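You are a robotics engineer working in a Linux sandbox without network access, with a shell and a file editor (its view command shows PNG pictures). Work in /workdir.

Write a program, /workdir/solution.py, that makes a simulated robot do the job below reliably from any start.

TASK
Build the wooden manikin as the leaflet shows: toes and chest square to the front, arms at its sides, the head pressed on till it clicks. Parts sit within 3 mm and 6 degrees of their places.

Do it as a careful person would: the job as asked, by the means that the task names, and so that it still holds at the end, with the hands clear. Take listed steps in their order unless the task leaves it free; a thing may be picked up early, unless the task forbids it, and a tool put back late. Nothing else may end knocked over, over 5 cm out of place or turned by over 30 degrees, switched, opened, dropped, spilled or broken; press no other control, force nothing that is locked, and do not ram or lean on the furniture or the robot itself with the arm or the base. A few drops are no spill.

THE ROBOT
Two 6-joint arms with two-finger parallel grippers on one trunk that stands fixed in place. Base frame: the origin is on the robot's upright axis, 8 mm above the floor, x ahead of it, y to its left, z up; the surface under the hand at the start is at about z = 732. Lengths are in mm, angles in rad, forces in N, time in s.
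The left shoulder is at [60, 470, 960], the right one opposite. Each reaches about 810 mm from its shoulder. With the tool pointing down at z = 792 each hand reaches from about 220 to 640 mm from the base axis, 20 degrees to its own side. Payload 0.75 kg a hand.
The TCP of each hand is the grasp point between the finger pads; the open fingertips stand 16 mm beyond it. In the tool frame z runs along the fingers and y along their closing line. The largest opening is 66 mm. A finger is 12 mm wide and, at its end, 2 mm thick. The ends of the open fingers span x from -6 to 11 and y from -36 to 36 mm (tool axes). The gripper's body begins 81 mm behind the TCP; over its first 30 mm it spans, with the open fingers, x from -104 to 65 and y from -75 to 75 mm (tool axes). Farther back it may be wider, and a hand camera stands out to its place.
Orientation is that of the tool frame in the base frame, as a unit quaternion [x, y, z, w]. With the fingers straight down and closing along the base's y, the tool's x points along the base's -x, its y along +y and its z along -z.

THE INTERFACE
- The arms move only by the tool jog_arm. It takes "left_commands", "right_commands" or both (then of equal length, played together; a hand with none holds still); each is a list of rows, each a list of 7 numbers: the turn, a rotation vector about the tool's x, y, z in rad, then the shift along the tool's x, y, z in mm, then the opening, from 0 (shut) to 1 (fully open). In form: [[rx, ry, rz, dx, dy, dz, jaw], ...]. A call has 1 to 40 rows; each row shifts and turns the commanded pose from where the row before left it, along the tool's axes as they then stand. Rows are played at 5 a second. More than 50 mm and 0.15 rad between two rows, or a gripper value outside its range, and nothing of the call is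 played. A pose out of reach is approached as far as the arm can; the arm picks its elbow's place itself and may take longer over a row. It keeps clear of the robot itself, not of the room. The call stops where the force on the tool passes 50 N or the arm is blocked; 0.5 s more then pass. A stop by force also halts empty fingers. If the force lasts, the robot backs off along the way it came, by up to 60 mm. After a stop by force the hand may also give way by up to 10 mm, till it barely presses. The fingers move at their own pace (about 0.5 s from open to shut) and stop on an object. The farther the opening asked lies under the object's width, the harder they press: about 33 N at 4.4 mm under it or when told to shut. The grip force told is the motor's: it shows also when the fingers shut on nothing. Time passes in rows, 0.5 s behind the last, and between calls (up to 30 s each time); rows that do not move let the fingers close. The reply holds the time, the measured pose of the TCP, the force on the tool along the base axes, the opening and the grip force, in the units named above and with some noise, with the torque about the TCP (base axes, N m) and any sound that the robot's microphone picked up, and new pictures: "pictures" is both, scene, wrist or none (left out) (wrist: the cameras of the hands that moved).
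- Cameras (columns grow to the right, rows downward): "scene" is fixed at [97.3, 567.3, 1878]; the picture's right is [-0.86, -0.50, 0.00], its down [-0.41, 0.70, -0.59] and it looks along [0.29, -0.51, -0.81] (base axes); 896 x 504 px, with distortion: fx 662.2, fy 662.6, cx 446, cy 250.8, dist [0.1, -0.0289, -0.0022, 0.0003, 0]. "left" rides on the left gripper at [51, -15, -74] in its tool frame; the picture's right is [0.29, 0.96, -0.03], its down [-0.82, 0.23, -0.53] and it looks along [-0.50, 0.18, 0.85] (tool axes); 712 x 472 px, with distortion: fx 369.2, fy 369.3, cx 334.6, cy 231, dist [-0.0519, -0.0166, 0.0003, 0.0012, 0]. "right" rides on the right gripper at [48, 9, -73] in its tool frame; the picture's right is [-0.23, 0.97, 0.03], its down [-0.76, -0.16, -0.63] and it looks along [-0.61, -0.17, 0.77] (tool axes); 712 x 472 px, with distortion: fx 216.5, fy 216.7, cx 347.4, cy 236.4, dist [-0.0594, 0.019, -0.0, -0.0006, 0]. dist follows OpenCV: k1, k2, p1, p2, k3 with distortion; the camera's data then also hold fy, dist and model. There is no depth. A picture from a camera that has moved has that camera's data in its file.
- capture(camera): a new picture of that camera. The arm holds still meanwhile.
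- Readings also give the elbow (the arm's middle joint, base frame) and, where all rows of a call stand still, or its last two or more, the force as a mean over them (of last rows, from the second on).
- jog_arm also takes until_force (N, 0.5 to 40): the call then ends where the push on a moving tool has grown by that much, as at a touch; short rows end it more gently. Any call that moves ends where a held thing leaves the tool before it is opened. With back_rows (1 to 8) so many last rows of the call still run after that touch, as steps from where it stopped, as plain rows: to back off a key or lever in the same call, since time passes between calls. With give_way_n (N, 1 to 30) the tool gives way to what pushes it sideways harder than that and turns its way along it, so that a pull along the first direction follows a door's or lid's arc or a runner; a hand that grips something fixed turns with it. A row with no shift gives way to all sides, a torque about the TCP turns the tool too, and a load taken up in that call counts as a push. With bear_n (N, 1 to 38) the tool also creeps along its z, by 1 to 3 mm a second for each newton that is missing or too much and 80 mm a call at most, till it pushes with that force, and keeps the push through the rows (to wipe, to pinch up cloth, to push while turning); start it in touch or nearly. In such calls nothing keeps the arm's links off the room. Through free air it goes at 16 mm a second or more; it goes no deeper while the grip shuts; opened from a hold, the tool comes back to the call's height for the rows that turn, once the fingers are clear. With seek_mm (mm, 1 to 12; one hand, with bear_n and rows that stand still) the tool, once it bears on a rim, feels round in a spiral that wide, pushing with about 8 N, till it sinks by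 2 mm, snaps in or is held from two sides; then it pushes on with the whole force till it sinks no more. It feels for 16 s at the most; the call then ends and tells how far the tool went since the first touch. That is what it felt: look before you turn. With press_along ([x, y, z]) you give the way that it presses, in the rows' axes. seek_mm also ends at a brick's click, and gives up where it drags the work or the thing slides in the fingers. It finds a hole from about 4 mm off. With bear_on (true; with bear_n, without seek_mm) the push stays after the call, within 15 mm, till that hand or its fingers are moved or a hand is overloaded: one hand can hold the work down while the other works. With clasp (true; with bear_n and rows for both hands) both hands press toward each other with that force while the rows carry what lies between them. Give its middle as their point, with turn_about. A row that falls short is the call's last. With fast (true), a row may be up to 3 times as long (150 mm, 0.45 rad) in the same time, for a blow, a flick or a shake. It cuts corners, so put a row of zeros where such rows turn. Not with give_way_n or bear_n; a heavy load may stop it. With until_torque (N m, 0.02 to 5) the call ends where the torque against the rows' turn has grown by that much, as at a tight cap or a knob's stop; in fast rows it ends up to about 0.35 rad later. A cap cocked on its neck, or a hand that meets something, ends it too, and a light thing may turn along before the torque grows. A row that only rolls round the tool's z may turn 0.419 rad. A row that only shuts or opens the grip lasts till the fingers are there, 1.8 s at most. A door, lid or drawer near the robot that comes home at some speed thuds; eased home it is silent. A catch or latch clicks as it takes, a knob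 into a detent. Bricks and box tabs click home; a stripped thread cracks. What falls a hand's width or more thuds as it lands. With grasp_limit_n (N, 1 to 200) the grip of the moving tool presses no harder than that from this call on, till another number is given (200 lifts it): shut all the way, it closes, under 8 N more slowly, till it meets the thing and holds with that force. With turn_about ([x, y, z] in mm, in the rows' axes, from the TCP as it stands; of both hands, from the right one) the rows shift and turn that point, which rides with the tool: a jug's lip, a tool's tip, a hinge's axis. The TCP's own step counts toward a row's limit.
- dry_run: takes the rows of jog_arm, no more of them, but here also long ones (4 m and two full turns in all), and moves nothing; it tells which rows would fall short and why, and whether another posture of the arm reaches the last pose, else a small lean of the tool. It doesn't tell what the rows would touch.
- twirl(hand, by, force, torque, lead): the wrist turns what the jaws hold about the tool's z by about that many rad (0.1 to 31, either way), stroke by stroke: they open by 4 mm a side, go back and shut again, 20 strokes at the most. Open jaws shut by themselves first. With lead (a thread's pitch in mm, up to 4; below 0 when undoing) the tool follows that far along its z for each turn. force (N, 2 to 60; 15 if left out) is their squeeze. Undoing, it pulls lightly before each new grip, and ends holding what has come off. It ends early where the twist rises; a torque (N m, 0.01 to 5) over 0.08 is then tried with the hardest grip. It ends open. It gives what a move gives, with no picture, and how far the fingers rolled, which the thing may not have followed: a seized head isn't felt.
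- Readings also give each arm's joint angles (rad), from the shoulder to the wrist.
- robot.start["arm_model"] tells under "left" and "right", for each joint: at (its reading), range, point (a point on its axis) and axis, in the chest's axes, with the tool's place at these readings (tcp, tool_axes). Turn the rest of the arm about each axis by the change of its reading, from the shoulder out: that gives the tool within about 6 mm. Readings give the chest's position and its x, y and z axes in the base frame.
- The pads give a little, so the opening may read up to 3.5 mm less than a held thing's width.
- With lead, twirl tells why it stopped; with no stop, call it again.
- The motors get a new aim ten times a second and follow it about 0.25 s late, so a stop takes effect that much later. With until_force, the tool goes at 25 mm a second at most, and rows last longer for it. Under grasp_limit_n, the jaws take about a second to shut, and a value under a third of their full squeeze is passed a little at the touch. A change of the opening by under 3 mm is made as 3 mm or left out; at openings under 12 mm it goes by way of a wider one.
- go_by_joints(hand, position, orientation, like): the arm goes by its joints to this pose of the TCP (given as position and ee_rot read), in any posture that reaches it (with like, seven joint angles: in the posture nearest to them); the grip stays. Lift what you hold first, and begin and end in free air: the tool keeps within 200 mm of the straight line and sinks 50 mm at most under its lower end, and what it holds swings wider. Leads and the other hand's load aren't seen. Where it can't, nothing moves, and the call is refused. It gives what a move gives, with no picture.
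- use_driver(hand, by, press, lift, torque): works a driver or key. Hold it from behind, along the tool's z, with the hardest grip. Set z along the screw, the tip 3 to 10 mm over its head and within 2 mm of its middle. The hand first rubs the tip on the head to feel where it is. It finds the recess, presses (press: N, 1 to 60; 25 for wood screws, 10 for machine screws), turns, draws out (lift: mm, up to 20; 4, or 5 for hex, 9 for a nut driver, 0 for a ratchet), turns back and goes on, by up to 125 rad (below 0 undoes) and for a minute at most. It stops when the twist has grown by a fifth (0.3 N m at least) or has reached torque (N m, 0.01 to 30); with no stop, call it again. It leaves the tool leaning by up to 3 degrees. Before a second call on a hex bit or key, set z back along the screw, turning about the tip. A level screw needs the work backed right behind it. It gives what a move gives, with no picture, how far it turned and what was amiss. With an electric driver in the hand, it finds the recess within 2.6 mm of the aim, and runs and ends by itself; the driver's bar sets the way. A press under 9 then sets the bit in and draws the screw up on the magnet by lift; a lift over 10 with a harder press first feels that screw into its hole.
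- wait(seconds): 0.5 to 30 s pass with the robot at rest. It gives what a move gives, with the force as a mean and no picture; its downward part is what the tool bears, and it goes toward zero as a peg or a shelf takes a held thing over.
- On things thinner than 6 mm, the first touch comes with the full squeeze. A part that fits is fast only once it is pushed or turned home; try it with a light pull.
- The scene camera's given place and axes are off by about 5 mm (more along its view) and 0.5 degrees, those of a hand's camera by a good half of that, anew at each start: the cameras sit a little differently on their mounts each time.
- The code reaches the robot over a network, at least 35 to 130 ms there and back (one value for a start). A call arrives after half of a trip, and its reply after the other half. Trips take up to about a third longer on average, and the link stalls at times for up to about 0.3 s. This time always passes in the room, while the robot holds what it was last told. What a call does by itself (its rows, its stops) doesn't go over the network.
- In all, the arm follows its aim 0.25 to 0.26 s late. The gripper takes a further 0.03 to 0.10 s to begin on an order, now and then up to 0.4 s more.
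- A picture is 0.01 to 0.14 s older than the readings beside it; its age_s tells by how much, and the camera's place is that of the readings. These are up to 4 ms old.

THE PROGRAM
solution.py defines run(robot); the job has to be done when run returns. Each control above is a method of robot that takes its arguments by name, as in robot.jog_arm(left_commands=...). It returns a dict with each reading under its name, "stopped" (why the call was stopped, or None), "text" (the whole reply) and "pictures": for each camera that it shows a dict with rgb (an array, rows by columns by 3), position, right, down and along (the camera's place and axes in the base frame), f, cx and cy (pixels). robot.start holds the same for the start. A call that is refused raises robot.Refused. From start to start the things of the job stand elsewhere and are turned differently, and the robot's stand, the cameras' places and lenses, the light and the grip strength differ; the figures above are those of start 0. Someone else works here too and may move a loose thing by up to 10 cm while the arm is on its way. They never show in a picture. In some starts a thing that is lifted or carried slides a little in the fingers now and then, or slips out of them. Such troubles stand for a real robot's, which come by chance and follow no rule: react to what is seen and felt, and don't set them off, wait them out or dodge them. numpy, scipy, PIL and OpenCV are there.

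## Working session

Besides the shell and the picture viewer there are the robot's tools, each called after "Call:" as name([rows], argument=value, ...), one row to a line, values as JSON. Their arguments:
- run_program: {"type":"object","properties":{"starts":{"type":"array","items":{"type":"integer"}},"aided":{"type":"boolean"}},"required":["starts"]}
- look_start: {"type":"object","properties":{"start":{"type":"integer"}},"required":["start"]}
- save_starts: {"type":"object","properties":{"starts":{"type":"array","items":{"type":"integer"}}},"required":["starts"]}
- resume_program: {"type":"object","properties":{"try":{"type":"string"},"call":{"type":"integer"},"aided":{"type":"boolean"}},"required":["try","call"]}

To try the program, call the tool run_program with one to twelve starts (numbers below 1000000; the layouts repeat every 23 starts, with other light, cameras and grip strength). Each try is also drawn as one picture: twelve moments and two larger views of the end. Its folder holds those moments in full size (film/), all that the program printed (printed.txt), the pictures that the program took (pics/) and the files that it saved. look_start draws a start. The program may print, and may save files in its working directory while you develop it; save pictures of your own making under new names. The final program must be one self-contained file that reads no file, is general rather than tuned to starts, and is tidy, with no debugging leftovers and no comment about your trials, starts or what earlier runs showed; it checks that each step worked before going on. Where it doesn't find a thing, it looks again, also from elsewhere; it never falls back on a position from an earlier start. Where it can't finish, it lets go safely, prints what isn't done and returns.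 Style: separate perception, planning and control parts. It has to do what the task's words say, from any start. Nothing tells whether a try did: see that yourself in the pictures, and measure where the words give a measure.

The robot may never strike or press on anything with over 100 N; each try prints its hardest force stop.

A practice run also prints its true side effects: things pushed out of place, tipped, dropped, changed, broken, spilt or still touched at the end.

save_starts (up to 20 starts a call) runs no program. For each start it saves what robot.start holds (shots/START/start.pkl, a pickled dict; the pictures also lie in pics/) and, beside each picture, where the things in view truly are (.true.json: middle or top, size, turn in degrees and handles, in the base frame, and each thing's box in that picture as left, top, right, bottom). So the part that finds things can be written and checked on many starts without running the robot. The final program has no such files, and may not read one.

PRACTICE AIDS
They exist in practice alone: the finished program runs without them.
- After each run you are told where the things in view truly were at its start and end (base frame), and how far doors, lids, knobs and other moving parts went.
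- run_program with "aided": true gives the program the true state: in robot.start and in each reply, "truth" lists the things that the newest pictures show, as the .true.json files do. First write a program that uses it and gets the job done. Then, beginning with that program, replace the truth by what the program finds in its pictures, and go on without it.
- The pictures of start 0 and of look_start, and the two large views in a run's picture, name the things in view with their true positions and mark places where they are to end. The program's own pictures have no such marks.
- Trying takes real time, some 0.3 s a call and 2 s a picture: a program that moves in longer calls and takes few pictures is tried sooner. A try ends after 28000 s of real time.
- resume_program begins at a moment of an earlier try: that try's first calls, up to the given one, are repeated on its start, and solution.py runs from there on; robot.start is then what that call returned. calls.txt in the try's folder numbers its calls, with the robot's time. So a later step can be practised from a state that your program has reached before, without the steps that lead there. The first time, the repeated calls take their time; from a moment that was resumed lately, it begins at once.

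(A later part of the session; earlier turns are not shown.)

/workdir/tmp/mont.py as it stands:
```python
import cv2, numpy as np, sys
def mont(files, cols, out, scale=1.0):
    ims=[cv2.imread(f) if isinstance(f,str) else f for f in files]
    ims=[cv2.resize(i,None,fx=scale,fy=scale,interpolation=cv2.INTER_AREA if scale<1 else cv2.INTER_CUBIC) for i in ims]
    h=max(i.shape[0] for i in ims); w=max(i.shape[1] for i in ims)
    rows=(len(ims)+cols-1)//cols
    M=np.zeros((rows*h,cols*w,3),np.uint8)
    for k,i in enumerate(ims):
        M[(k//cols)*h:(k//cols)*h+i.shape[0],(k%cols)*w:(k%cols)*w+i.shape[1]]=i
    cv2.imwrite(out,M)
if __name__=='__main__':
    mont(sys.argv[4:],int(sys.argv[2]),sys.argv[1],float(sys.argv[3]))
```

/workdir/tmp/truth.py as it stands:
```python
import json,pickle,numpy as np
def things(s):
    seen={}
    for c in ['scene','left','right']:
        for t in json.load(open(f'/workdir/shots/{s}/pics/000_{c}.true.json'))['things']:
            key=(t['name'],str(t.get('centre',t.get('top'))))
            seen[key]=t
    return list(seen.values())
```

```bash
cd /workdir && python3 - <<'E'
import sys; sys.path.insert(0,'tmp')
from truth import *
import cv2
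from mont import mont
ims=[]
for s in range(23):
    T=things(s)
    im=np.full((300,420,3),255,np.uint8)
    def P(x,y): return (int((350-y)*0.45),int((760-x)*0.45))
    b=[t for t in T if t['name']=='manikin board'][0]
    out=[]
    for t in T:
        if 'size' not in t: continue
        n=t['name']
        c=np.array(t['centre']);a=np.radians(t['yaw']);sz=t['size']
        R=np.array([[np.cos(a),-np.sin(a)],[np.sin(a),np.cos(a)]])
        pts=[P(*(c[:2]+R@np.array([i*sz[0]/2,j*sz[1]/2]))) for i,j in[(1,1),(1,-1),(-1,-1),(-1,1)]]
        cv2.polylines(im,[np.array(pts)],True,(0,0,255) if t['tilt']>4 else (0,0,0))
        if 'board' not in n: cv2.putText(im,n.replace('manikin ','')[:3],(P(*c[:2])[0]+6,P(*c[:2])[1]),0,0.35,(200,0,0))
        if t['tilt']>0 and n not in('manikin head',) and not (n=='manikin arm' and t['tilt']==3): out.append((n,t['tilt'],t['centre']))
    print(s,out)
    cv2.putText(im,str(s),(5,15),0,0.5,(0,0,0))
    cv2.line(im,P(200,0),P(250,0),(0,150,0))
    cv2.rectangle(im,(0,0),(419,299),(0,0,0))
    ims.append(im)
mont(ims,4,'tmp/m1.png')
for s in range(23):
    for t in things(s):
        if 'leaflet' in t['name'] or 'basket' in t['name']: print(s,t)
E
```

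```text
0 []
1 []
2 [('manikin shin', 88, [619.0, -193.0, 747.0])]
3 []
4 []
5 []
6 []
7 []
8 []
9 []
10 []
11 []
12 []
13 [('manikin plinth', 8, [313.0, -199.0, 811.0])]
14 [('manikin plinth', 8, [320.0, 32.0, 831.0]), ('chest block', 55, [281.0, -233.0, 774.0])]
15 [('manikin plinth', 7, [324.0, -135.0, 807.0]), ('manikin shin', 88, [620.0, 121.0, 750.0])]
16 [('chest block', 83, [398.0, 121.0, 747.0])]
17 []
18 [('manikin shin', 88, [647.0, -219.0, 742.0])]
19 [('manikin arm', 4, [539.0, 135.0, 810.0]), ('manikin arm', 4, [483.0, -267.0, 810.0])]
20 [('manikin shin', 88, [320.0, -83.0, 754.0])]
21 []
22 [('manikin plinth', 8, [299.0, -104.0, 821.0]), ('chest block', 83, [430.0, -394.0, 756.0])]
1 {'name': 'shirt basket', 'centre': [709.0, -450.0, 759.0], 'size': [277.0, 202.0, 58.0], 'yaw': -86.0, 'tilt': 0, 'foot_top_z': [730.0, 788.0], 'box': [248, 224, 397, 328]}
2 {'name': 'manikin leaflet', 'centre': [749.0, -121.0, 872.0], 'size': [420.0, 193.0, 265.0], 'yaw': -96.0, 'tilt': 0, 'foot_top_z': [739.0, 1004.0], 'box': [333, 218, 562, 378]}
3 {'name': 'shirt basket', 'centre': [555.0, -617.0, 762.0], 'size': [259.0, 205.0, 60.0], 'yaw': -94.0, 'tilt': 0, 'foot_top_z': [732.0, 792.0], 'box': [110, 149, 330, 311]}
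4 {'name': 'shirt basket', 'centre': [605.0, -516.0, 765.0], 'size': [246.0, 231.0, 61.0], 'yaw': -90.0, 'tilt': 0, 'foot_top_z': [735.0, 796.0], 'box': [218, 209, 353, 297]}
5 {'name': 'shirt basket', 'centre': [614.0, -453.0, 764.0], 'size': [245.0, 202.0, 63.0], 'yaw': -85.0, 'tilt': 0, 'foot_top_z': [732.0, 796.0], 'box': [220, 225, 379, 341]}
9 {'name': 'manikin leaflet', 'centre': [739.0, -32.0, 877.0], 'size': [420.0, 193.0, 265.0], 'yaw': -93.0, 'tilt': 0, 'foot_top_z': [745.0, 1010.0], 'box': [399, 194, 638, 416]}
11 {'name': 'shirt basket', 'centre': [591.0, -571.0, 770.0], 'size': [246.0, 224.0, 59.0], 'yaw': -92.0, 'tilt': 0, 'foot_top_z': [741.0, 800.0], 'box': [176, 157, 347, 285]}
11 {'name': 'manikin leaflet', 'centre': [744.0, -72.0, 874.0], 'size': [420.0, 193.0, 265.0], 'yaw': -97.0, 'tilt': 0, 'foot_top_z': [741.0, 1006.0], 'box': [422, 182, 705, 389]}
15 {'name': 'manikin leaflet', 'centre': [752.0, -6.0, 865.0], 'size': [420.0, 193.0, 265.0], 'yaw': -87.0, 'tilt': 0, 'foot_top_z': [732.0, 997.0], 'box': [367, 262, 674, 486]}
16 {'name': 'shirt basket', 'centre': [567.0, -624.0, 767.0], 'size': [271.0, 203.0, 65.0], 'yaw': -96.0, 'tilt': 0, 'foot_top_z': [734.0, 799.0], 'box': [140, 170, 326, 277]}
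20 {'name': 'manikin leaflet', 'centre': [820.0, -84.0, 879.0], 'size': [420.0, 193.0, 265.0], 'yaw': -83.0, 'tilt': 0, 'foot_top_z': [746.0, 1011.0], 'box': [335, 285, 570, 479]}
```

View /workdir/tmp/m1.png

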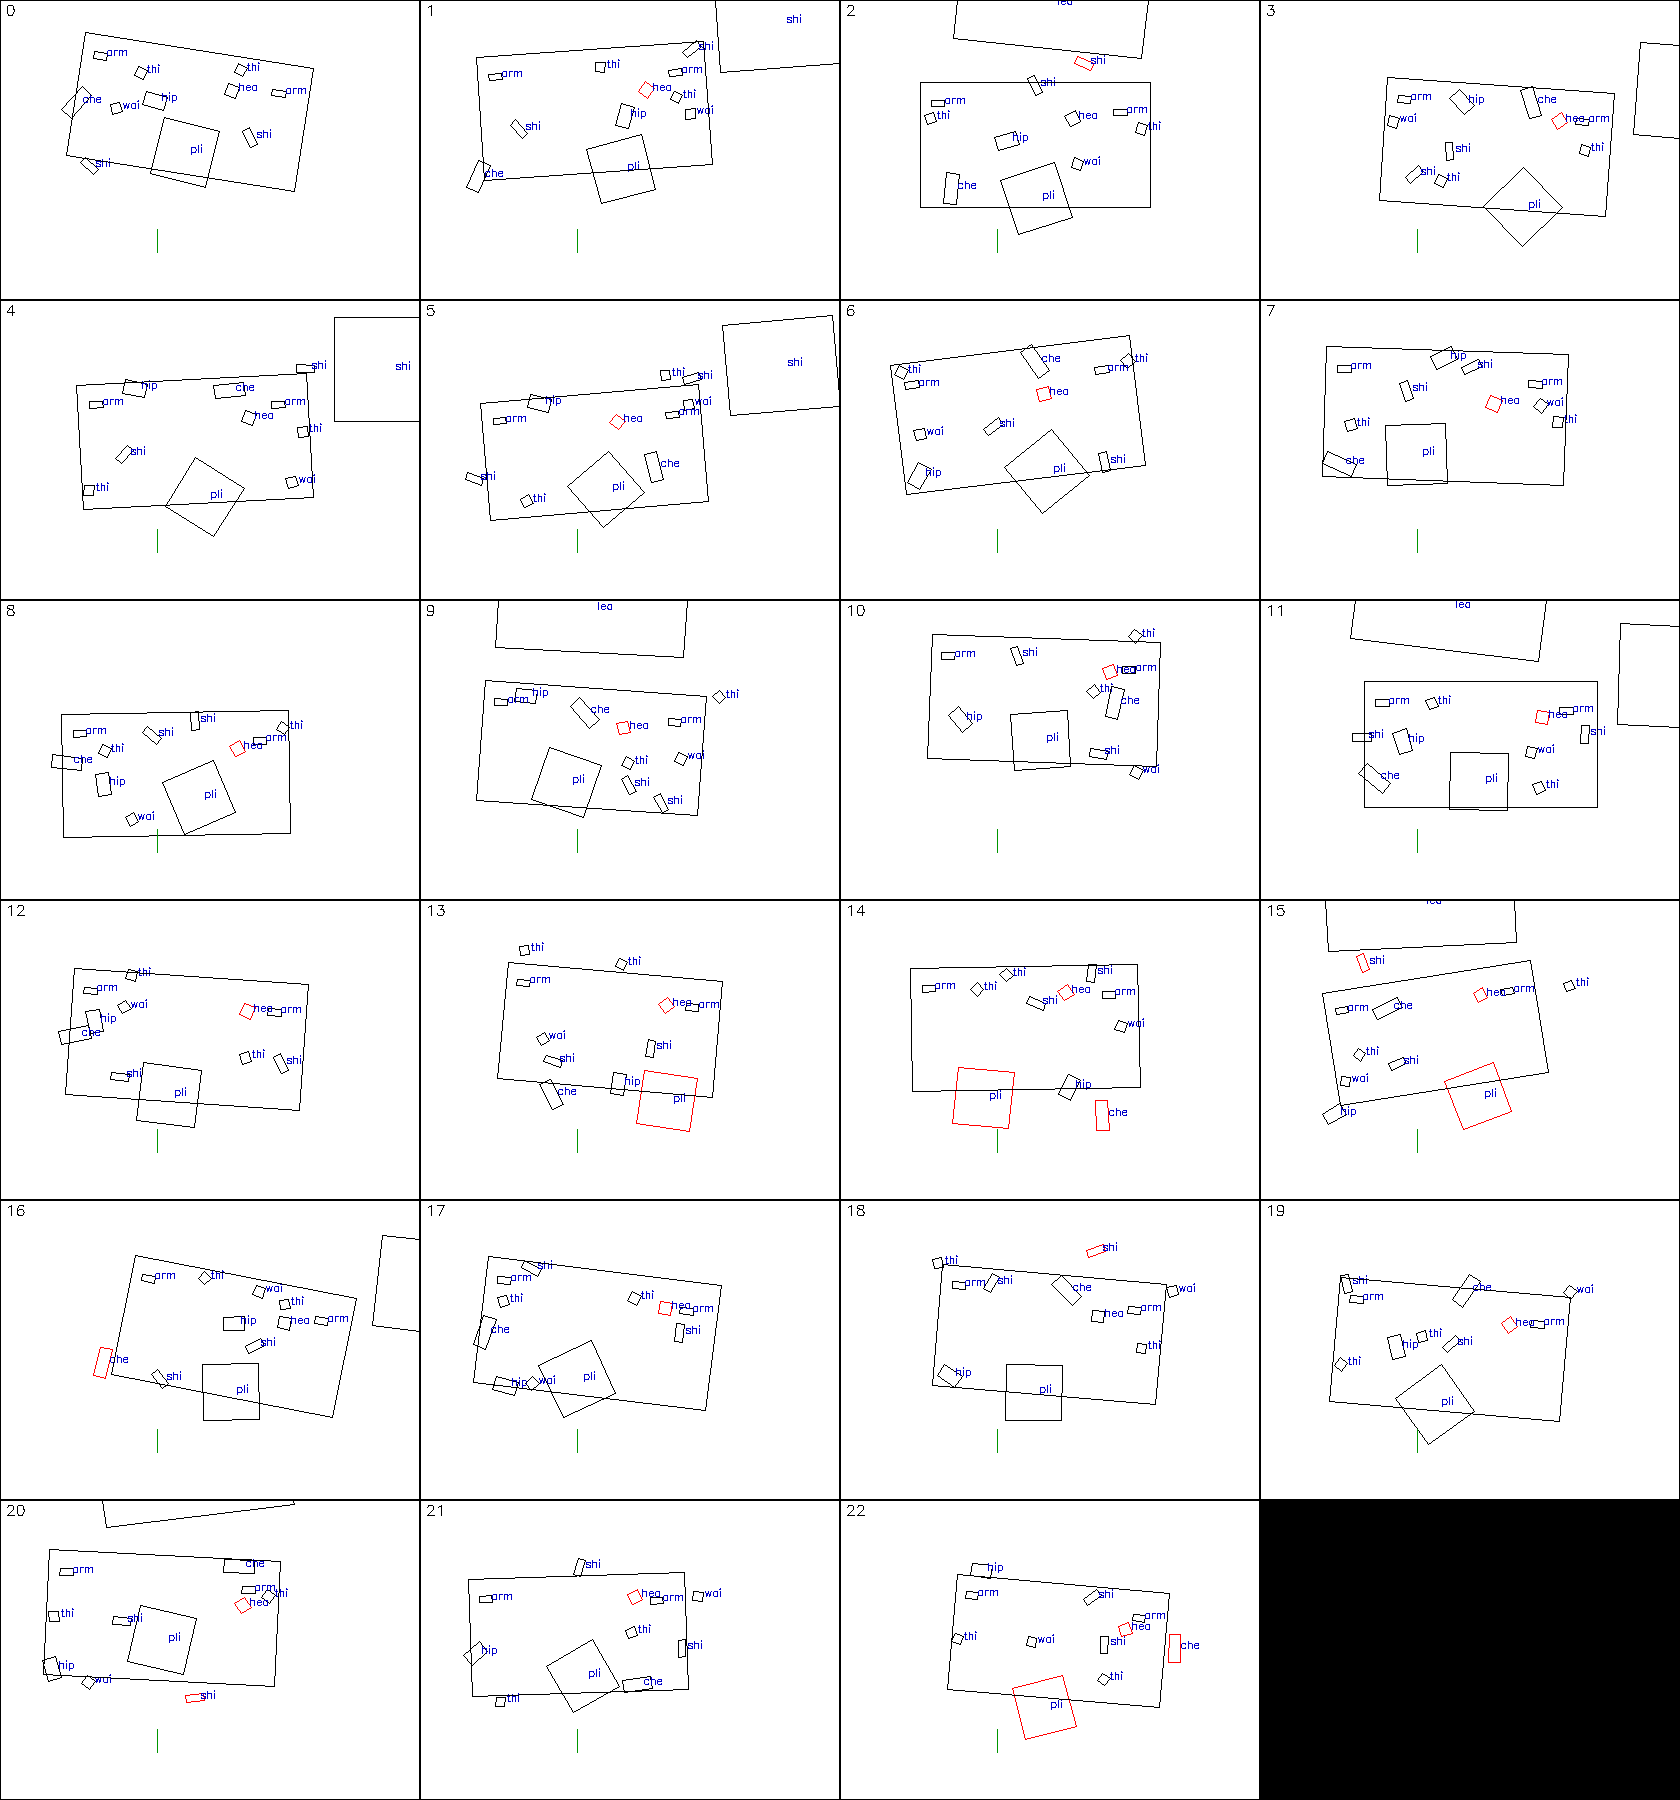

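Call:
save_starts(starts=[23,24,25,36,37,38,39,46,47,48,60,100014])

```text
shots/23: start.pkl, pics/000_scene.true.json, pics/000_right.true.json, pics/000_left.true.json
shots/24: start.pkl, pics/000_scene.true.json, pics/000_right.true.json, pics/000_left.true.json
shots/25: start.pkl, pics/000_scene.true.json, pics/000_right.true.json, pics/000_left.true.json
shots/36: start.pkl, pics/000_scene.true.json, pics/000_right.true.json, pics/000_left.true.json
shots/37: start.pkl, pics/000_scene.true.json, pics/000_right.true.json, pics/000_left.true.json
shots/38: start.pkl, pics/000_scene.true.json, pics/000_right.true.json, pics/000_left.true.json
shots/39: start.pkl, pics/000_scene.true.json, pics/000_right.true.json, pics/000_left.true.json
shots/46: start.pkl, pics/000_scene.true.json, pics/000_right.true.json, pics/000_left.true.json
shots/47: start.pkl, pics/000_scene.true.json, pics/000_right.true.json, pics/000_left.true.json
shots/48: start.pkl, pics/000_scene.true.json, pics/000_right.true.json, pics/000_left.true.json
shots/60: start.pkl, pics/000_scene.true.json, pics/000_right.true.json, pics/000_left.true.json
shots/100014: start.pkl, pics/000_scene.true.json, pics/000_right.true.json, pics/000_left.true.json
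```

```bash
cd /workdir && python3 - <<'E'
import sys; sys.path.insert(0,'tmp')
from truth import *
for grp in [(0,23,46),(2,25,48),(14,37,60)]:
  for s in grp:
    d=pickle.load(open(f'shots/{s}/start.pkl','rb'))
    print('---',s,np.round(d['left_position']),np.round(d['right_position']),[ (c[0],p['f'],p['rgb'].shape) for c,p in d['pictures'].items()], np.round(d['pictures']['scene']['position']))
    print([(t['name'][-5:],[int(v) for v in t['centre']],int(t['size'][2]),int(t['yaw']),t['tilt']) for t in things(s) if 'size' in t][:11])
E
```

```text
--- 0 [ 271.  104. 1065.] [ 326. -136. 1009.] [('s', 662.2, (504, 896, 3)), ('r', 216.5, (472, 712, 3)), ('l', 369.2, (472, 712, 3))] [  97.  567. 1878.]
[('linth', [421, -61, 818], 151, -104, 0), (' shin', [391, 151, 761], 57, -43, 0), ('thigh', [598, 37, 772], 59, 158, 0), (' shin', [454, -206, 771], 57, 115, 0), ('thigh', [604, -185, 772], 59, 153, 0), ('block', [536, 5, 798], 110, 74, 0), (' ball', [519, 92, 750], 15, -75, 0), ('block', [532, 179, 767], 49, -41, 0), ('n arm', [636, 127, 811], 119, -99, 3), ('n arm', [552, -270, 811], 119, -99, 3), (' head', [558, -166, 765], 45, 160, 0)]
--- 23 [ 278.   83. 1067.] [ 307. -176. 1088.] [('s', 662.2, (504, 896, 3)), ('r', 222.5, (472, 712, 3)), ('l', 273.4, (472, 712, 3))] [ 256.  638. 1373.]
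[('linth', [421, -61, 818], 151, -104, 0), (' shin', [391, 151, 761], 57, -43, 0), ('thigh', [598, 37, 772], 59, 158, 0), (' shin', [454, -206, 771], 57, 115, 0), ('thigh', [604, -185, 772], 59, 153, 0), ('block', [536, 5, 798], 110, 74, 0), (' ball', [519, 92, 750], 15, -75, 0), ('block', [532, 179, 767], 49, -41, 0), ('n arm', [636, 127, 811], 119, -99, 3), ('n arm', [552, -270, 811], 119, -99, 3), (' head', [558, -166, 765], 45, 160, 0)]
--- 46 [ 329.  131. 1034.] [ 316. -159. 1083.] [('s', 689.1, (504, 896, 3)), ('r', 221.2, (472, 712, 3)), ('l', 211.5, (472, 712, 3))] [ 108.  596. 1863.]
[('linth', [421, -61, 818], 151, -104, 0), (' shin', [391, 151, 761], 57, -43, 0), ('thigh', [598, 37, 772], 59, 158, 0), (' shin', [454, -206, 771], 57, 115, 0), ('thigh', [604, -185, 772], 59, 153, 0), ('block', [536, 5, 798], 110, 74, 0), (' ball', [519, 92, 750], 15, -75, 0), ('block', [532, 179, 767], 49, -41, 0), ('n arm', [636, 127, 811], 119, -99, 3), ('n arm', [552, -270, 811], 119, -99, 3), (' head', [558, -166, 765], 45, 160, 0)]
--- 2 [351.  45. 967.] [ 364. -207. 1055.] [('s', 682.3, (504, 896, 3)), ('r', 214.7, (472, 712, 3)), ('l', 211.8, (472, 712, 3))] [  32. 1226. 1713.]
[('linth', [318, -87, 824], 151, 18, 0), (' shin', [570, -83, 778], 57, 115, 0), ('thigh', [497, 149, 779], 59, -72, 0), (' shin', [619, -193, 747], 57, -25, 88), ('thigh', [473, -320, 779], 59, -108, 0), ('block', [447, -21, 804], 110, 105, 0), (' ball', [395, -178, 757], 15, -111, 0), ('block', [341, 102, 774], 49, -6, 0), ('n arm', [530, 132, 818], 119, -90, 3), ('n arm', [510, -273, 818], 119, -90, 3), (' head', [496, -167, 772], 45, -63, 0)]
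--- 25 [351.  48. 967.] [ 294. -198. 1095.] [('s', 582.5, (504, 896, 3)), ('r', 259.7, (472, 712, 3)), ('l', 208.6, (472, 712, 3))] [ 155. -581. 1526.]
[('linth', [318, -87, 824], 151, 18, 0), (' shin', [570, -83, 778], 57, 115, 0), ('thigh', [497, 149, 779], 59, -72, 0), (' shin', [618, -192, 747], 57, -22, 88), ('thigh', [473, -320, 779], 59, -108, 0), ('block', [447, -21, 804], 110, 105, 0), (' ball', [395, -178, 757], 15, -111, 0), ('block', [341, 102, 774], 49, -6, 0), ('n arm', [530, 132, 818], 119, -90, 3), ('n arm', [510, -273, 818], 119, -90, 3), (' head', [496, -167, 772], 45, -63, 0)]
--- 48 [348.  69. 968.] [ 362. -284. 1092.] [('s', 682.3, (504, 896, 3)), ('r', 264.2, (472, 712, 3)), ('l', 220.0, (472, 712, 3))] [  47.  315. 1559.]
[('linth', [318, -87, 824], 151, 18, 0), (' shin', [570, -83, 778], 57, 115, 0), ('thigh', [497, 149, 779], 59, -72, 0), (' shin', [619, -193, 747], 57, -24, 88), ('thigh', [473, -320, 779], 59, -108, 0), ('block', [447, -21, 804], 110, 105, 0), (' ball', [395, -178, 757], 15, -111, 0), ('block', [341, 102, 774], 49, -6, 0), ('n arm', [530, 132, 818], 119, -90, 3), ('n arm', [510, -273, 818], 119, -90, 3), (' head', [496, -167, 772], 45, -63, 0)]
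--- 14 [ 328.  134. 1052.] [ 313. -167. 1089.] [('s', 689.1, (504, 896, 3)), ('r', 200.6, (472, 712, 3)), ('l', 209.1, (472, 712, 3))] [ 116.  -65. 2096.]
[('linth', [320, 32, 831], 149, 84, 8), (' shin', [530, -86, 787], 57, 159, 0), ('thigh', [561, 45, 788], 59, 44, 0), (' shin', [597, -209, 787], 57, -95, 0), ('thigh', [593, -20, 788], 59, -49, 0), ('block', [343, -160, 813], 109, 154, 0), (' ball', [479, -275, 766], 15, 69, 0), ('block', [281, -233, 774], 49, 3, 55), ('n arm', [563, 153, 827], 117, -89, 3), ('n arm', [549, -247, 827], 117, -89, 3), (' head', [554, -152, 770], 44, -55, 77)]
--- 37 [341.  95. 996.] [ 271. -103. 1082.] [('s', 668.9, (504, 896, 3)), ('r', 206.9, (472, 712, 3)), ('l', 282.2, (472, 712, 3))] [ 188.  633. 1364.]
[('linth', [320, 32, 831], 149, 84, 8), (' shin', [530, -86, 787], 57, 159, 0), ('thigh', [561, 45, 788], 59, 44, 0), (' shin', [597, -209, 787], 57, -95, 0), ('thigh', [593, -20, 788], 59, -49, 0), ('block', [343, -160, 813], 109, 154, 0), (' ball', [479, -275, 766], 15, 69, 0), ('block', [293, -232, 774], 49, 3, 55), ('n arm', [563, 153, 827], 117, -89, 3), ('n arm', [549, -247, 827], 117, -89, 3), (' head', [554, -152, 770], 44, -55, 77)]
--- 60 [339. 102. 976.] [ 266. -115. 1076.] [('s', 417.3, (504, 896, 3)), ('r', 214.3, (472, 712, 3)), ('l', 227.7, (472, 712, 3))] [ 258.  -77. 1766.]
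[('linth', [320, 32, 831], 149, 84, 8), (' shin', [530, -86, 787], 57, 159, 0), ('thigh', [561, 45, 788], 59, 44, 0), (' shin', [597, -209, 787], 57, -95, 0), ('thigh', [593, -20, 788], 59, -49, 0), ('block', [343, -160, 813], 109, 154, 0), (' ball', [479, -275, 766], 15, 69, 0), ('block', [300, -232, 774], 49, 4, 55), ('n arm', [563, 153, 827], 117, -89, 3), ('n arm', [549, -247, 827], 117, -89, 3), (' head', [554, -152, 770], 44, -55, 77)]
```

```bash
cd /workdir && cat > solution.py <<'E'
import numpy as np, time, sys, os
from scipy.spatial.transform import Rotation as Rot

def pose(r,h):
    return np.array(r[h+'_position'],float), Rot.from_quat(r[h+'_ee_rot']).as_matrix()

def run(robot):
    s=robot.start
    print(dir(robot), sys.version, os.cpu_count())
    print(s.keys())
    print(s.get('truth'))
    h='left'
    p,R=pose(s,h)
    c=s['pictures'][h]
    Rc=R.T@np.array([c['right'],c['down'],c['along']]).T
    pc=R.T@(c['position']-p)
    def look(eye,at,up=(0,0,1)):
        eye=np.array(eye,float);a=np.array(at,float)-eye;a/=np.linalg.norm(a)
        d=np.array(up,float);d-=a*(d@a);d/=np.linalg.norm(d)
        C=np.array([np.cross(d,a),d,a]).T
        Rt=C@Rc.T
        Rt=Rot.from_matrix(Rt)
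        pt=eye-Rt.as_matrix()@pc
        try:
            t=time.time()
            r=robot.go_by_joints(hand=h,position=pt.tolist(),orientation=Rt.as_quat().tolist())
            print('asked',pt,Rt.as_quat(),time.time()-t);print(r['text'])
            t=time.time()
            r=robot.capture(camera=h)
            print(r['text'],time.time()-t, r.keys())
        except robot.Refused as e:
            print('refused',e)
    look([560,40,1000],[800,0,900])
    look([560,-80,1000],[780,-130,880])
    look([620,50,990],[790,50,870])
    look([620,-50,980],[780,-50,850])
    look([600,-100,980],[770,-150,850])
E
```

```text
(no output)
```

Call:
run_program(starts=[0], aided=true)

```text
start 0: the program ran to its end; ended at 0 s after 5 calls; force stops 0; side effects: none; picture: runs/004_start0/film.png
truly, at the start (base frame, mm): manikin plinth middle [421.0, -61.0, 818.0], turned -104.0 degrees; manikin shin middle [391.0, 151.0, 761.0], turned -43.0 degrees; manikin thigh middle [598.0, 37.0, 772.0], turned 158.0 degrees; manikin shin middle [454.0, -206.0, 771.0], turned 115.0 degrees; manikin thigh middle [604.0, -185.0, 772.0], turned 153.0 degrees; hip block middle [536.0, 5.0, 798.0], turned 74.0 degrees; waist ball middle [519.0, 92.0, 750.0], turned -75.0 degrees; chest block middle [532.0, 179.0, 767.0], turned -41.0 degrees; manikin arm middle [636.0, 127.0, 811.0], turned -99.0 degrees; manikin arm middle [552.0, -270.0, 811.0], turned -99.0 degrees; manikin head middle [558.0, -166.0, 765.0], turned 160.0 degrees; manikin board middle [511.0, -72.0, 802.0], turned -99.0 degrees
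truly, at the end (base frame, mm): manikin plinth middle [421.0, -61.0, 818.0], turned -104.0 degrees; manikin shin middle [391.0, 151.0, 761.0], turned -43.0 degrees; manikin thigh middle [598.0, 37.0, 772.0], turned 158.0 degrees; manikin shin middle [454.0, -206.0, 771.0], turned 115.0 degrees; manikin thigh middle [604.0, -185.0, 772.0], turned 153.0 degrees; hip block middle [536.0, 5.0, 798.0], turned 74.0 degrees; waist ball middle [519.0, 92.0, 750.0], turned -75.0 degrees; chest block middle [532.0, 179.0, 767.0], turned -41.0 degrees; manikin arm middle [636.0, 127.0, 811.0], turned -99.0 degrees; manikin arm middle [552.0, -270.0, 811.0], turned -99.0 degrees; manikin head middle [558.0, -166.0, 765.0], turned 160.0 degrees; manikin board middle [511.0, -72.0, 802.0], turned -99.0 degrees
of__', '__static_attributes__', '__str__', '__subclasshook__', '__weakref__', '_answer', '_n', 'start'] 3.13.15 (main, Aug  5 2026, 12:25:43) [GCC 15.3.0] 2
dict_keys(['stopped', 'text', 'time_s', 'left_position', 'left_ee_rot', 'left_ft_force', 'left_wrist_torque', 'left_grip_width', 'left_gripper_force', 'left_joint angles', 'left_elbow', 'right_position', 'right_ee_rot', 'right_ft_force', 'right_wrist_torque', 'right_grip_width', 'right_gripper_force', 'right_joint angles', 'right_elbow', 'chest position', 'chest axes', 'truth', 'pictures', 'arm_model'])
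[{'name': 'manikin plinth', 'centre': [421.0, -61.0, 818.0], 'size': [127.0, 127.0, 151.0], 'yaw': -104.0, 'tilt': 0, 'foot_top_z': [743.0, 893.0]}, {'name': 'manikin shin', 'centre': [391.0, 151.0, 761.0], 'size': [17.0, 40.0, 57.0], 'yaw': -43.0, 'tilt': 0, 'foot_top_z': [732.0, 790.0]}, {'name': 'manikin thigh', 'centre': [598.0, 37.0, 772.0], 'size': [22.0, 22.0, 59.0], 'yaw': 158.0, 'tilt': 0, 'foot_top_z': [743.0, 802.0]}, {'name': 'manikin shin', 'centre': [454.0, -206.0, 771.0], 'size': [17.0, 40.0, 57.0], 'yaw': 115.0, 'tilt': 0, 'foot_top_z': [743.0, 800.0]}, {'name': 'manikin thigh', 'centre': [604.0, -185.0, 772.0], 'size': [22.0, 22.0, 59.0], 'yaw': 153.0, 'tilt': 0, 'foot_top_z': [743.0, 802.0]}, {'name': 'hip block', 'centre': [536.0, 5.0, 798.0], 'size': [49.0, 31.0, 110.0], 'yaw': 74.0, 'tilt': 0, 'foot_top_z': [743.0, 853.0]}, {'name': 'waist ball', 'centre': [519.0, 92.0, 750.0], 'size': [22.0, 22.0, 15.0], 'yaw': -75.0, 'tilt': 0, 'foot_top_z': [743.0, 758.0]}, {'name': 'chest block', 'centre': [532.0, 179.0, 767.0], 'size': [68.0, 29.0, 49.0], 'yaw': -41.0, 'tilt': 0, 'foot_top_z': [743.0, 792.0]}, {'name': 'manikin arm', 'centre': [636.0, 127.0, 811.0], 'size': [30.0, 15.0, 119.0], 'yaw': -99.0, 'tilt': 3, 'foot_top_z': [751.0, 872.0]}, {'name': 'manikin arm', 'centre': [552.0, -270.0, 811.0], 'size': [30.0, 15.0, 119.0], 'yaw': -99.0, 'tilt': 3, 'foot_top_z': [751.0, 872.0]}, {'name': 'manikin head', 'centre': [558.0, -166.0, 765.0], 'size': [26.0, 26.0, 45.0], 'yaw': 160.0, 'tilt': 0, 'foot_top_z': [743.0, 788.0]}, {'name': 'manikin board', 'centre': [511.0, -72.0, 802.0], 'size': [513.0, 277.0, 139.0], 'yaw': -99.0, 'tilt': 0, 'foot_top_z': [732.0, 872.0]}]
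refused it found no way there; nothing moved
refused it found no way there; nothing moved
refused it found no way there; nothing moved
refused it found no way there; nothing moved
refused it found no way there; nothing moved
```

```bash
cd /workdir && cat > tmp/kin0.py <<'E'
import numpy as np,pickle
from scipy.spatial.transform import Rotation as Rot
np.set_printoptions(precision=3,suppress=True,linewidth=150)
for s in [0,7,20]:
  d=pickle.load(open(f'shots/{s}/start.pkl','rb'))
  print(d['chest position'])
  for h in ['left','right']:
    m=d['arm_model'][h]
    R=np.eye(3);t=np.zeros(3)
    print(h,m['at'],d[h+'_joint angles'])
    for i in range(7):
        if i==2: continue
        a=np.array(m['axis'][i]);p=np.array(m['point'][i])
        if s==0: print(i,R@a,R@p+t)
        Ri=Rot.from_rotvec(a/np.linalg.norm(a)*(-m['at'][i])).as_matrix()
        t=R@(p-Ri@p)+t;R=R@Ri
    print(R@m['tcp']+t,(R@np.array(m['tool_axes']).T).T.ravel())
E
python3 tmp/kin0.py; ls runs/004_start0 runs/004_start0/*
```

```text
[-0.2, 0.1, 959.9]
left [1.04667, 0.22829, 0.0, 1.25594, 0.00017, 1.67011, 1.0465] [1.047, 0.229, 0.0, 1.257, 0.0, 1.67, 1.047]
0 [ 0.  0. -1.] [ 60. 470. -48.]
1 [0. 1. 0.] [ 60. 470.   0.]
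3 [0. 1. 0.] [119.557 469.998 299.961]
4 [ 0. -0. -1.] [119.548 469.999 499.95 ]
5 [-0.  1. -0.] [119.492 470.068 599.931]
6 [ 0.  0. -1.] [119.46  470.024 704.639]
[119.437 469.982 799.646] [ 1.    -0.001  0.001  0.001  1.     0.    -0.001 -0.     1.   ]
right [0.89692, 0.24731, 0.0, 1.41546, 0.00244, 1.49348, 0.89518] [0.897, 0.248, 0.0, 1.415, 0.002, 1.494, 0.895]
0 [0. 0. 1.] [  60.  -470.   -48.1]
1 [-0.  1.  0.] [  60. -470.    0.]
3 [-0.  1. -0.] [ 119.512 -469.958  299.996]
4 [-0.  0.  1.] [ 119.543 -469.992  499.997]
5 [-0.  1. -0.] [ 119.556 -470.047  600.028]
6 [ 0. -0.  1.] [ 119.551 -469.995  704.74 ]
[ 119.505 -469.95   799.75 ] [ 1.     0.001  0.001 -0.001  1.    -0.    -0.001 -0.     1.   ]
[0.0, -0.1, 960.1]
left [-0.61872, 0.04294, 0.0, 1.56155, -0.0007, 1.57673, -0.61872] [-0.62, 0.044, 0.0, 1.562, 0.0, 1.576, -0.618]
[119.708 469.997 799.656] [ 1.    -0.001  0.001  0.001  1.     0.    -0.001 -0.     1.   ]
right [1.04126, 0.15115, 0.0, 1.32785, -0.00087, 1.67429, 1.04057] [1.042, 0.152, 0.0, 1.328, -0.002, 1.674, 1.04]
[ 119.515 -469.948  799.685] [ 1.     0.001  0.001 -0.001  1.    -0.    -0.001  0.     1.   ]
[0.0, -0.1, 959.9]
left [0.75625, 0.32725, 0.0, 1.40935, -0.0014, 1.41983, 0.75538] [0.756, 0.326, 0.0, 1.41, -0.002, 1.421, 0.756]
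[119.537 469.918 799.652] [ 1.    -0.001  0.001  0.001  1.     0.    -0.001 -0.     1.   ]
right [0.77754, 0.40143, 0.0, 1.29486, 0.00122, 1.46136, 0.77615] [0.777, 0.401, 0.0, 1.295, 0.002, 1.461, 0.777]
[ 119.551 -469.968  799.74 ] [ 1.     0.001  0.001 -0.001  1.    -0.    -0.001  0.     1.   ]
runs/004_start0/film.png
runs/004_start0/printed.txt
runs/004_start0/solution.py

runs/004_start0:
film
film.png
pics
printed.txt
solution.py

runs/004_start0/film:
00_0s.png
01_0s.png
02_0s.png
03_0s.png
04_0s.png
05_0s.png
06_0s.png
07_0s.png
08_0s.png
09_0s.png
10_0s.png
11_0s.png

runs/004_start0/pics:
000_left.json
000_left.png
000_right.json
000_right.png
000_scene.json
000_scene.png
```

```bash
cd /workdir && mkdir -p src && cat > src/x_base.py <<'E'
import numpy as np, time, sys, os, pickle
import cv2
from scipy.spatial.transform import Rotation as Rot
np.set_printoptions(precision=2,suppress=True,linewidth=170)
def rx(a): c,s=np.cos(a),np.sin(a); return np.array([[1,0,0],[0,c,-s],[0,s,c]])
def ry(a): c,s=np.cos(a),np.sin(a); return np.array([[c,0,s],[0,1,0],[-s,0,c]])
def rz(a): c,s=np.cos(a),np.sin(a); return np.array([[c,-s,0],[s,c,0],[0,0,1]])
def unit(v): v=np.asarray(v,float); return v/np.linalg.norm(v)
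def T(R=np.eye(3),p=(0,0,0)):
    M=np.eye(4);M[:3,:3]=R;M[:3,3]=p;return M
def inv(M): return T(M[:3,:3].T,-M[:3,:3].T@M[:3,3])
def rv(R): return Rot.from_matrix(R).as_rotvec()
def rot(v): return Rot.from_rotvec(v).as_matrix()
SH={'left':np.array([60,470,960.]),'right':np.array([60,-470,960.])}
SG={'left':-1,'right':1}
LO=np.array([-3.054,-1.815,0.035,-3.054,-1.83,-3.054]);HI=np.array([3.054,1.2217,3.106,3.054,2.199,3.054])
def fk(h,q):
    R=rz(q[0])@ry(q[1]);p=SH[h]+R@[59.55,0,300];R=R@ry(q[2]);p=p+R@[0,0,300]
    R=R@rz(q[3])@ry(q[4])@rz(q[5]);return T(R,p+R@[0,0,199.7])
def ik(h,M):
    w=M[:3,3]-199.7*M[:3,2]-SH[h]
    q0=np.arctan2(w[1],w[0]);r=np.hypot(w[0],w[1]);d=np.linalg.norm(w)
    L1=np.hypot(59.55,300);a0=np.arctan2(59.55,300)
    c=(d*d-L1*L1-300**2)/(2*L1*300)
    if abs(c)>1: return []
    b=np.arccos(c)
    q1=np.arctan2(r,w[2])-np.arctan2(300*np.sin(b),L1+300*np.cos(b))-a0;q2=b+a0
    W=(rz(q0)@ry(q1+q2)).T@M[:3,:3]
    out=[]
    for s in(1,-1):
        q=np.array([q0,q1,q2,np.arctan2(s*W[1,2],s*W[0,2]),s*np.arccos(np.clip(W[2,2],-1,1)),np.arctan2(s*W[2,1],-s*W[2,0])])
        if np.all(q>LO)and np.all(q<HI): out.append(q)
    return out
def q7(h,q): s=SG[h]; return [s*q[0],q[1],0,q[2],s*q[3],q[4],s*q[5]]
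def q6(h,q): s=SG[h]; return np.array([s*q[0],q[1],q[3],s*q[4],q[5],s*q[6]])
def toolR(az,pitch,flip=False):
    """az heading, pitch: 90deg = straight down"""
    R=rz(az)@ry(np.pi/2+pitch)
    return R@rz(np.pi) if flip else R
class X:
    def __init__(s,robot):
        s.robot=robot;s.r=robot.start;s.log=[]
        s.cmd={h:s.pose(h) for h in SH};s.jaw={h:1.0 for h in SH}
        s.mount={}
        for h in SH:
            c=s.r['pictures'].get(h) or s.cap(h)
            s.mount[h]=inv(s.pose(h))@T(Rot.from_matrix(np.array([c['right'],c['down'],c['along']]).T).as_matrix(),c['position'])
    def pose(s,h): return T(Rot.from_quat(s.r[h+'_ee_rot']).as_matrix(),s.r[h+'_position'])
    def q(s,h): return q6(h,s.r[h+'_joint angles'])
    def call(s,name,**k):
        r=getattr(s.robot,name)(**k)
        s.r={**s.r,**r}
        s.log.append((name,k,{a:b for a,b in r.items()}))
        return r
    def cap(s,c): return s.call('capture',camera=c)['pictures'][c]
    def save(s): pickle.dump(s.log,open('log.pkl','wb'))
    def path(s,h,Ms,jaw=None,**k):
        if jaw is not None: s.jaw[h]=jaw
        rows=[];P=s.cmd[h]
        for M in Ms:
            D=inv(P)@M;P=M
            rows.append([*map(float,rv(D[:3,:3])),*map(float,D[:3,3]),s.jaw[h]])
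        for i in range(0,len(rows),40):
            r=s.call('jog_arm',**{h+'_commands':rows[i:i+40]},**k)
            if r['stopped']: print('STOP',r['stopped']);break
        s.cmd[h]=P
        return r
    def line(s,h,M,step=30,turn=0.12,hold=0,**k):
        A=s.cmd[h];v=rv(A[:3,:3].T@M[:3,:3]);d=M[:3,3]-A[:3,3]
        n=max(1,int(np.ceil(max(np.linalg.norm(v)/turn,np.linalg.norm(d)/step))))
        return s.path(h,[T(A[:3,:3]@rot(v*i/n),A[:3,3]+d*i/n) for i in range(1,n+1)]+[M]*hold,**k)
    def joint(s,h,M,**k):
        qs=ik(h,M)
        if not qs: print('no ik',M[:3,3]);return None
        qn=s.q(h)
        q=min(qs,key=lambda q:np.abs(q-qn).sum())
        try:
            r=s.call('go_by_joints',hand=h,position=M[:3,3].tolist(),orientation=Rot.from_matrix(M[:3,:3]).as_quat().tolist(),like=[float(v) for v in q7(h,q)])
        except s.robot.Refused as e:
            print('refused',e,q);return None
        s.cmd[h]=M
        return r
    def lookpose(s,h,eye,at,up=(0,0,1)):
        eye=np.array(eye,float);a=unit(np.array(at,float)-eye)
        d=np.array(up,float);d=unit(d-a*(d@a))
        return T(np.array([np.cross(d,a),d,a]).T,eye)@inv(s.mount[h])
    def err(s,h):
        P=s.pose(h);C=s.cmd[h]
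        return P[:3,3]-C[:3,3],np.degrees(rv(P[:3,:3]@C[:3,:3].T))
E
cat > src/e1.py <<'E'
def run(robot):
    print(os.getcwd(),os.listdir('.'),os.path.exists('/workdir/src'))
    x=X(robot)
    h='right'
    for p,az,pit in [([560,-170,1000],10,35),([640,-150,980],10,35),([640,-60,980],20,35),([660,-170,930],0,35),([660,-80,930],15,35),([660,-20,930],30,25)]:
        M=T(toolR(np.radians(az),np.radians(pit+25)),p)
        if not ik(h,M): M=T(toolR(np.radians(az),np.radians(pit)),p)
        print(ik(h,M))
        if not ik(h,M): continue
        t=time.time()
        r=x.line(h,M,hold=2,pictures='wrist')
        print(time.time()-t,x.err(h))
    print(r['text'])
    print(x.call('capture',camera='scene')['text'])
    print(robot.dry_run(right_commands=[[0,0,0,0,0,300,1]]))
    x.save()
E
cat src/x_base.py src/e1.py > solution.py
```

```text
(no output)
```

Call:
run_program(starts=[18], aided=true)

```text
start 18: the program ran to its end; ended at 12 s after 8 calls; force stops 0; side effects: none; picture: runs/005_start18/film.png
truly, at the start (base frame, mm): manikin plinth middle [332.0, -81.0, 817.0], turned -1.0 degrees; manikin shin middle [647.0, -219.0, 742.0], turned -161.0 degrees; manikin thigh middle [619.0, 132.0, 763.0], turned -79.0 degrees; manikin shin middle [575.0, 13.0, 772.0], turned 59.0 degrees; manikin thigh middle [430.0, -320.0, 773.0], turned -96.0 degrees; hip block middle [369.0, 106.0, 798.0], turned -125.0 degrees; waist ball middle [557.0, -389.0, 741.0], turned -165.0 degrees; chest block middle [559.0, -154.0, 768.0], turned -136.0 degrees; manikin arm middle [570.0, 86.0, 811.0], turned -95.0 degrees; manikin arm middle [514.0, -304.0, 811.0], turned -95.0 degrees; manikin head middle [501.0, -224.0, 766.0], turned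 85.0 degrees; manikin board middle [461.0, -115.0, 802.0], turned -95.0 degrees; brown carton right bottom flap middle [534.0, 837.0, 738.0], turned to -0.0 degrees (shut 90.0, open 0.0); red tape gun middle [644.0, 628.0, 763.0], turned 0.0 degrees; brown carton back bottom flap middle [533.0, 872.0, 745.0], turned to 0.0 degrees (shut 90.0, open 0.0); brown carton right wall middle [618.0, 829.0, 738.0], turned to 2.0 degrees (shut 90.0, open 0.0)
truly, at the end (base frame, mm): manikin plinth middle [332.0, -81.0, 817.0], turned -1.0 degrees; manikin shin middle [647.0, -219.0, 742.0], turned -161.0 degrees; manikin thigh middle [619.0, 132.0, 763.0], turned -79.0 degrees; manikin shin middle [575.0, 13.0, 772.0], turned 59.0 degrees; manikin thigh middle [430.0, -320.0, 773.0], turned -96.0 degrees; hip block middle [369.0, 106.0, 798.0], turned -125.0 degrees; chest block middle [559.0, -154.0, 768.0], turned -136.0 degrees; manikin arm middle [570.0, 86.0, 811.0], turned -95.0 degrees; manikin arm middle [514.0, -304.0, 811.0], turned -95.0 degrees; manikin head middle [501.0, -224.0, 766.0], turned 85.0 degrees; manikin leaflet middle [778.0, -108.0, 867.0], turned -94.0 degrees; manikin board middle [461.0, -115.0, 802.0], turned -95.0 degrees; folded teal t-shirt middle [685.0, 277.0, 784.0]; folded teal t-shirt middle [681.0, 273.0, 764.0]; folded teal t-shirt middle [690.0, 274.0, 744.0]; brown carton right bottom flap middle [534.0, 837.0, 738.0], turned to -0.0 degrees (shut 90.0, open 0.0)
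truly, parts that move: brown carton right bottom flap turns from 90 (shut) to 0 (open) degrees: -0 at the start, -0 to -0 on the way, -0 at the end; brown carton back bottom flap turns from 90 (shut) to 0 (open) degrees: 0 at the start, 0 to 0 on the way, 0 at the end; brown carton right wall turns from 90 (shut) to 0 (open) degrees: 2 at the start, 2 to 2 on the way, 2 at the end
re': [332.0, -81.0, 817.0], 'size': [124.0, 124.0, 147.0], 'yaw': -1.0, 'tilt': 0, 'foot_top_z': [744.0, 891.0]}, {'name': 'manikin shin', 'centre': [647.0, -219.0, 742.0], 'size': [17.0, 39.0, 56.0], 'yaw': -161.0, 'tilt': 88, 'foot_top_z': [733.0, 752.0]}, {'name': 'manikin thigh', 'centre': [619.0, 132.0, 763.0], 'size': [21.0, 21.0, 58.0], 'yaw': -79.0, 'tilt': 0, 'foot_top_z': [734.0, 792.0]}, {'name': 'manikin shin', 'centre': [575.0, 13.0, 772.0], 'size': [17.0, 39.0, 56.0], 'yaw': 59.0, 'tilt': 0, 'foot_top_z': [744.0, 800.0]}, {'name': 'manikin thigh', 'centre': [430.0, -320.0, 773.0], 'size': [21.0, 21.0, 58.0], 'yaw': -96.0, 'tilt': 0, 'foot_top_z': [744.0, 802.0]}, {'name': 'hip block', 'centre': [369.0, 106.0, 798.0], 'size': [48.0, 30.0, 107.0], 'yaw': -125.0, 'tilt': 0, 'foot_top_z': [744.0, 851.0]}, {'name': 'chest block', 'centre': [559.0, -154.0, 768.0], 'size': [66.0, 28.0, 48.0], 'yaw': -136.0, 'tilt': 0, 'foot_top_z': [744.0, 792.0]}, {'name': 'manikin arm', 'centre': [570.0, 86.0, 811.0], 'size': [29.0, 15.0, 116.0], 'yaw': -95.0, 'tilt': 3, 'foot_top_z': [752.0, 869.0]}, {'name': 'manikin arm', 'centre': [514.0, -304.0, 811.0], 'size': [29.0, 15.0, 116.0], 'yaw': -95.0, 'tilt': 3, 'foot_top_z': [752.0, 869.0]}, {'name': 'manikin head', 'centre': [501.0, -224.0, 766.0], 'size': [26.0, 26.0, 44.0], 'yaw': 85.0, 'tilt': 0, 'foot_top_z': [744.0, 788.0]}, {'name': 'manikin leaflet',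 'centre': [778.0, -108.0, 867.0], 'size': [420.0, 193.0, 265.0], 'yaw': -94.0, 'tilt': 0, 'foot_top_z': [734.0, 999.0]}, {'name': 'manikin board', 'centre': [461.0, -115.0, 802.0], 'size': [499.0, 269.0, 136.0], 'yaw': -95.0, 'tilt': 0, 'foot_top_z': [734.0, 870.0]}, {'name': 'folded teal t-shirt', 'centre': [685.0, 277.0, 784.0], 'corners': [[550.0, 289.0, 784.0], [701.0, 148.0, 790.0], [813.0, 298.0, 791.0], [634.0, 401.0, 785.0]], 'top_z': 795.0}, {'name': 'folded teal t-shirt', 'centre': [681.0, 273.0, 764.0], 'corners': [[548.0, 281.0, 765.0], [698.0, 146.0, 770.0], [806.0, 296.0, 754.0], [629.0, 393.0, 765.0]], 'top_z': 775.0}, {'name': 'folded teal t-shirt', 'centre': [690.0, 274.0, 744.0], 'corners': [[558.0, 289.0, 746.0], [701.0, 148.0, 751.0], [815.0, 292.0, 751.0], [643.0, 397.0, 747.0]], 'top_z': 754.0}, {'name': 'brown carton right bottom flap', 'centre': [534.0, 837.0, 738.0], 'handles': [[506.0, 864.0, 738.0]], 'moves': 'turns', 'axis': [0.09, 1.0, -0.03], 'pivot': [572.0, 834.0, 738.0], 'now': -0.0, 'shut_open': [90.0, 0.0]}], 'pictures': {}}
```

```bash
cd /workdir && cut -c1-400 runs/005_start18/printed.txt | head -70; ls runs/005_start18 runs/005_start18/pics; cat runs/005_start18/calls.txt | cut -c1-200; python3 - <<'E'
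import sys,glob,cv2; sys.path.insert(0,'tmp')
from mont import mont
fs=sorted(glob.glob('runs/005_start18/pics/*right.png'))[1:]
mont([cv2.rotate(cv2.imread(f),cv2.ROTATE_180) for f in fs],2,'tmp/m1.png',1.3)
E
```

```text
/workdir/runs/005_start18 ['.link', 'solution.py', 'printed.txt', 'pics'] True
[array([ 0.61,  0.48,  1.17, -0.25,  1.02,  0.52]), array([ 0.61,  0.48,  1.17,  2.89, -1.02, -2.62])]
2.0771939754486084 (array([-3.4,  0. ,  2.4]), array([-0.14,  0.58,  0.07]))
[array([ 0.56,  0.92,  0.46, -0.2 ,  1.28,  0.4 ]), array([ 0.56,  0.92,  0.46,  2.94, -1.28, -2.75])]
1.4295661449432373 (array([-1. ,  0.2,  0.1]), array([-0.15,  0.43,  0.19]))
[array([ 0.69,  0.8 ,  0.89, -0.52,  0.59,  0.64]), array([ 0.69,  0.8 ,  0.89,  2.62, -0.59, -2.5 ])]
1.6746106147766113 (array([  2.5,  -0.7, -21.2]), array([-1.3 ,  1.69, -0.13]))
[array([ 0.54,  1.  ,  0.46, -0.28,  1.23,  0.57]), array([ 0.54,  1.  ,  0.46,  2.87, -1.23, -2.57])]
1.9462718963623047 (array([-1.6,  1.2,  0.7]), array([ 0.03,  0.2 , -0.11]))
[array([ 0.67,  0.88,  0.9 , -0.67,  0.55,  0.84]), array([ 0.67,  0.88,  0.9 ,  2.47, -0.55, -2.31])]
1.7426960468292236 (array([  0.9,  -2.8, -21.8]), array([-1.16,  1.51, -0.46]))
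[array([ 0.68,  0.95,  0.85, -0.62,  0.25,  0.67]), array([ 0.68,  0.95,  0.85,  2.52, -0.25, -2.47])]
1.432295799255371 (array([ 0.5, -2. ,  0.3]), array([-0.39,  0.61, -0.31]))
time_s: 11.5
left_position: [381.6, 641.5, 1042.9]
left_ee_rot: [0.0, 1.0, -0.007, -0.018]
left_ft_force: [0.5, 1.6, -0.2]
left_mean force: [0.44, 0.18, 0.62]
left_wrist_torque: [-0.06, 0.01, -0.06]
left_grip_width: 65.9
left_gripper_force: 0.1
left_joint angles: [-0.489, 0.044, 0.0, 1.576, -0.005, 1.562, -0.489]
left_elbow: [124.1, 503.9, 1257.0]
right_position: [660.5, -22.0, 930.3]
right_ee_rot: [-0.217, 0.818, 0.136, 0.514]
right_ft_force: [-4.8, -5.2, 1.7]
right_mean force: [-5.26, -5.45, 1.66]
right_wrist_torque: [-0.05, 0.07, -0.05]
right_grip_width: 65.9
right_gripper_force: 0.1
right_joint angles: [0.679, 0.951, 0.0, 0.85, -0.583, 0.267, 0.637]
right_elbow: [277.0, -295.0, 1086.0]
right joints allow a turn about the tool's z of: [2.443, -3.665]
chest position: [0.0, -0.1, 959.9]
chest axes: [[1.0, 0.0, 0.0], [0.0, 1.0, 0.0], [0.0, 0.0, 1.0]]
taken
{'stopped': None, 'text': 'right hand would fall short: row 1 (row 1: joint 2 at its end (1 is at the shoulder); short by 266.0 mm and 0.0 rad; no clear posture reaches the last pose from here)', 'right hand would fall short': 'row 1 (row 1: joint 2 at its end (1 is at the shoulder); short by 266.0 mm and 0.0 rad; no clear posture reaches the last pose from here)', 'truth': [{'name': 'manikin plin
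runs/005_start18:
calls.txt
film
film.png
log.pkl
pics
printed.txt
solution.py

runs/005_start18/pics:
000_left.json
000_left.png
000_right.json
000_right.png
000_scene.json
000_scene.png
001_right.json
001_right.png
002_right.json
002_right.png
003_right.json
003_right.png
005_right.json
005_right.png
006_right.json
006_right.png
007_right.json
007_right.png
009_scene.json
009_scene.png
1 2.6 s jog_arm
2 4.2 s jog_arm
3 6.0 s jog_arm
4 8.0 s jog_arm
5 9.9 s jog_arm
6 11.5 s jog_arm
7 11.6 s capture
8 11.7 s dry_run
```

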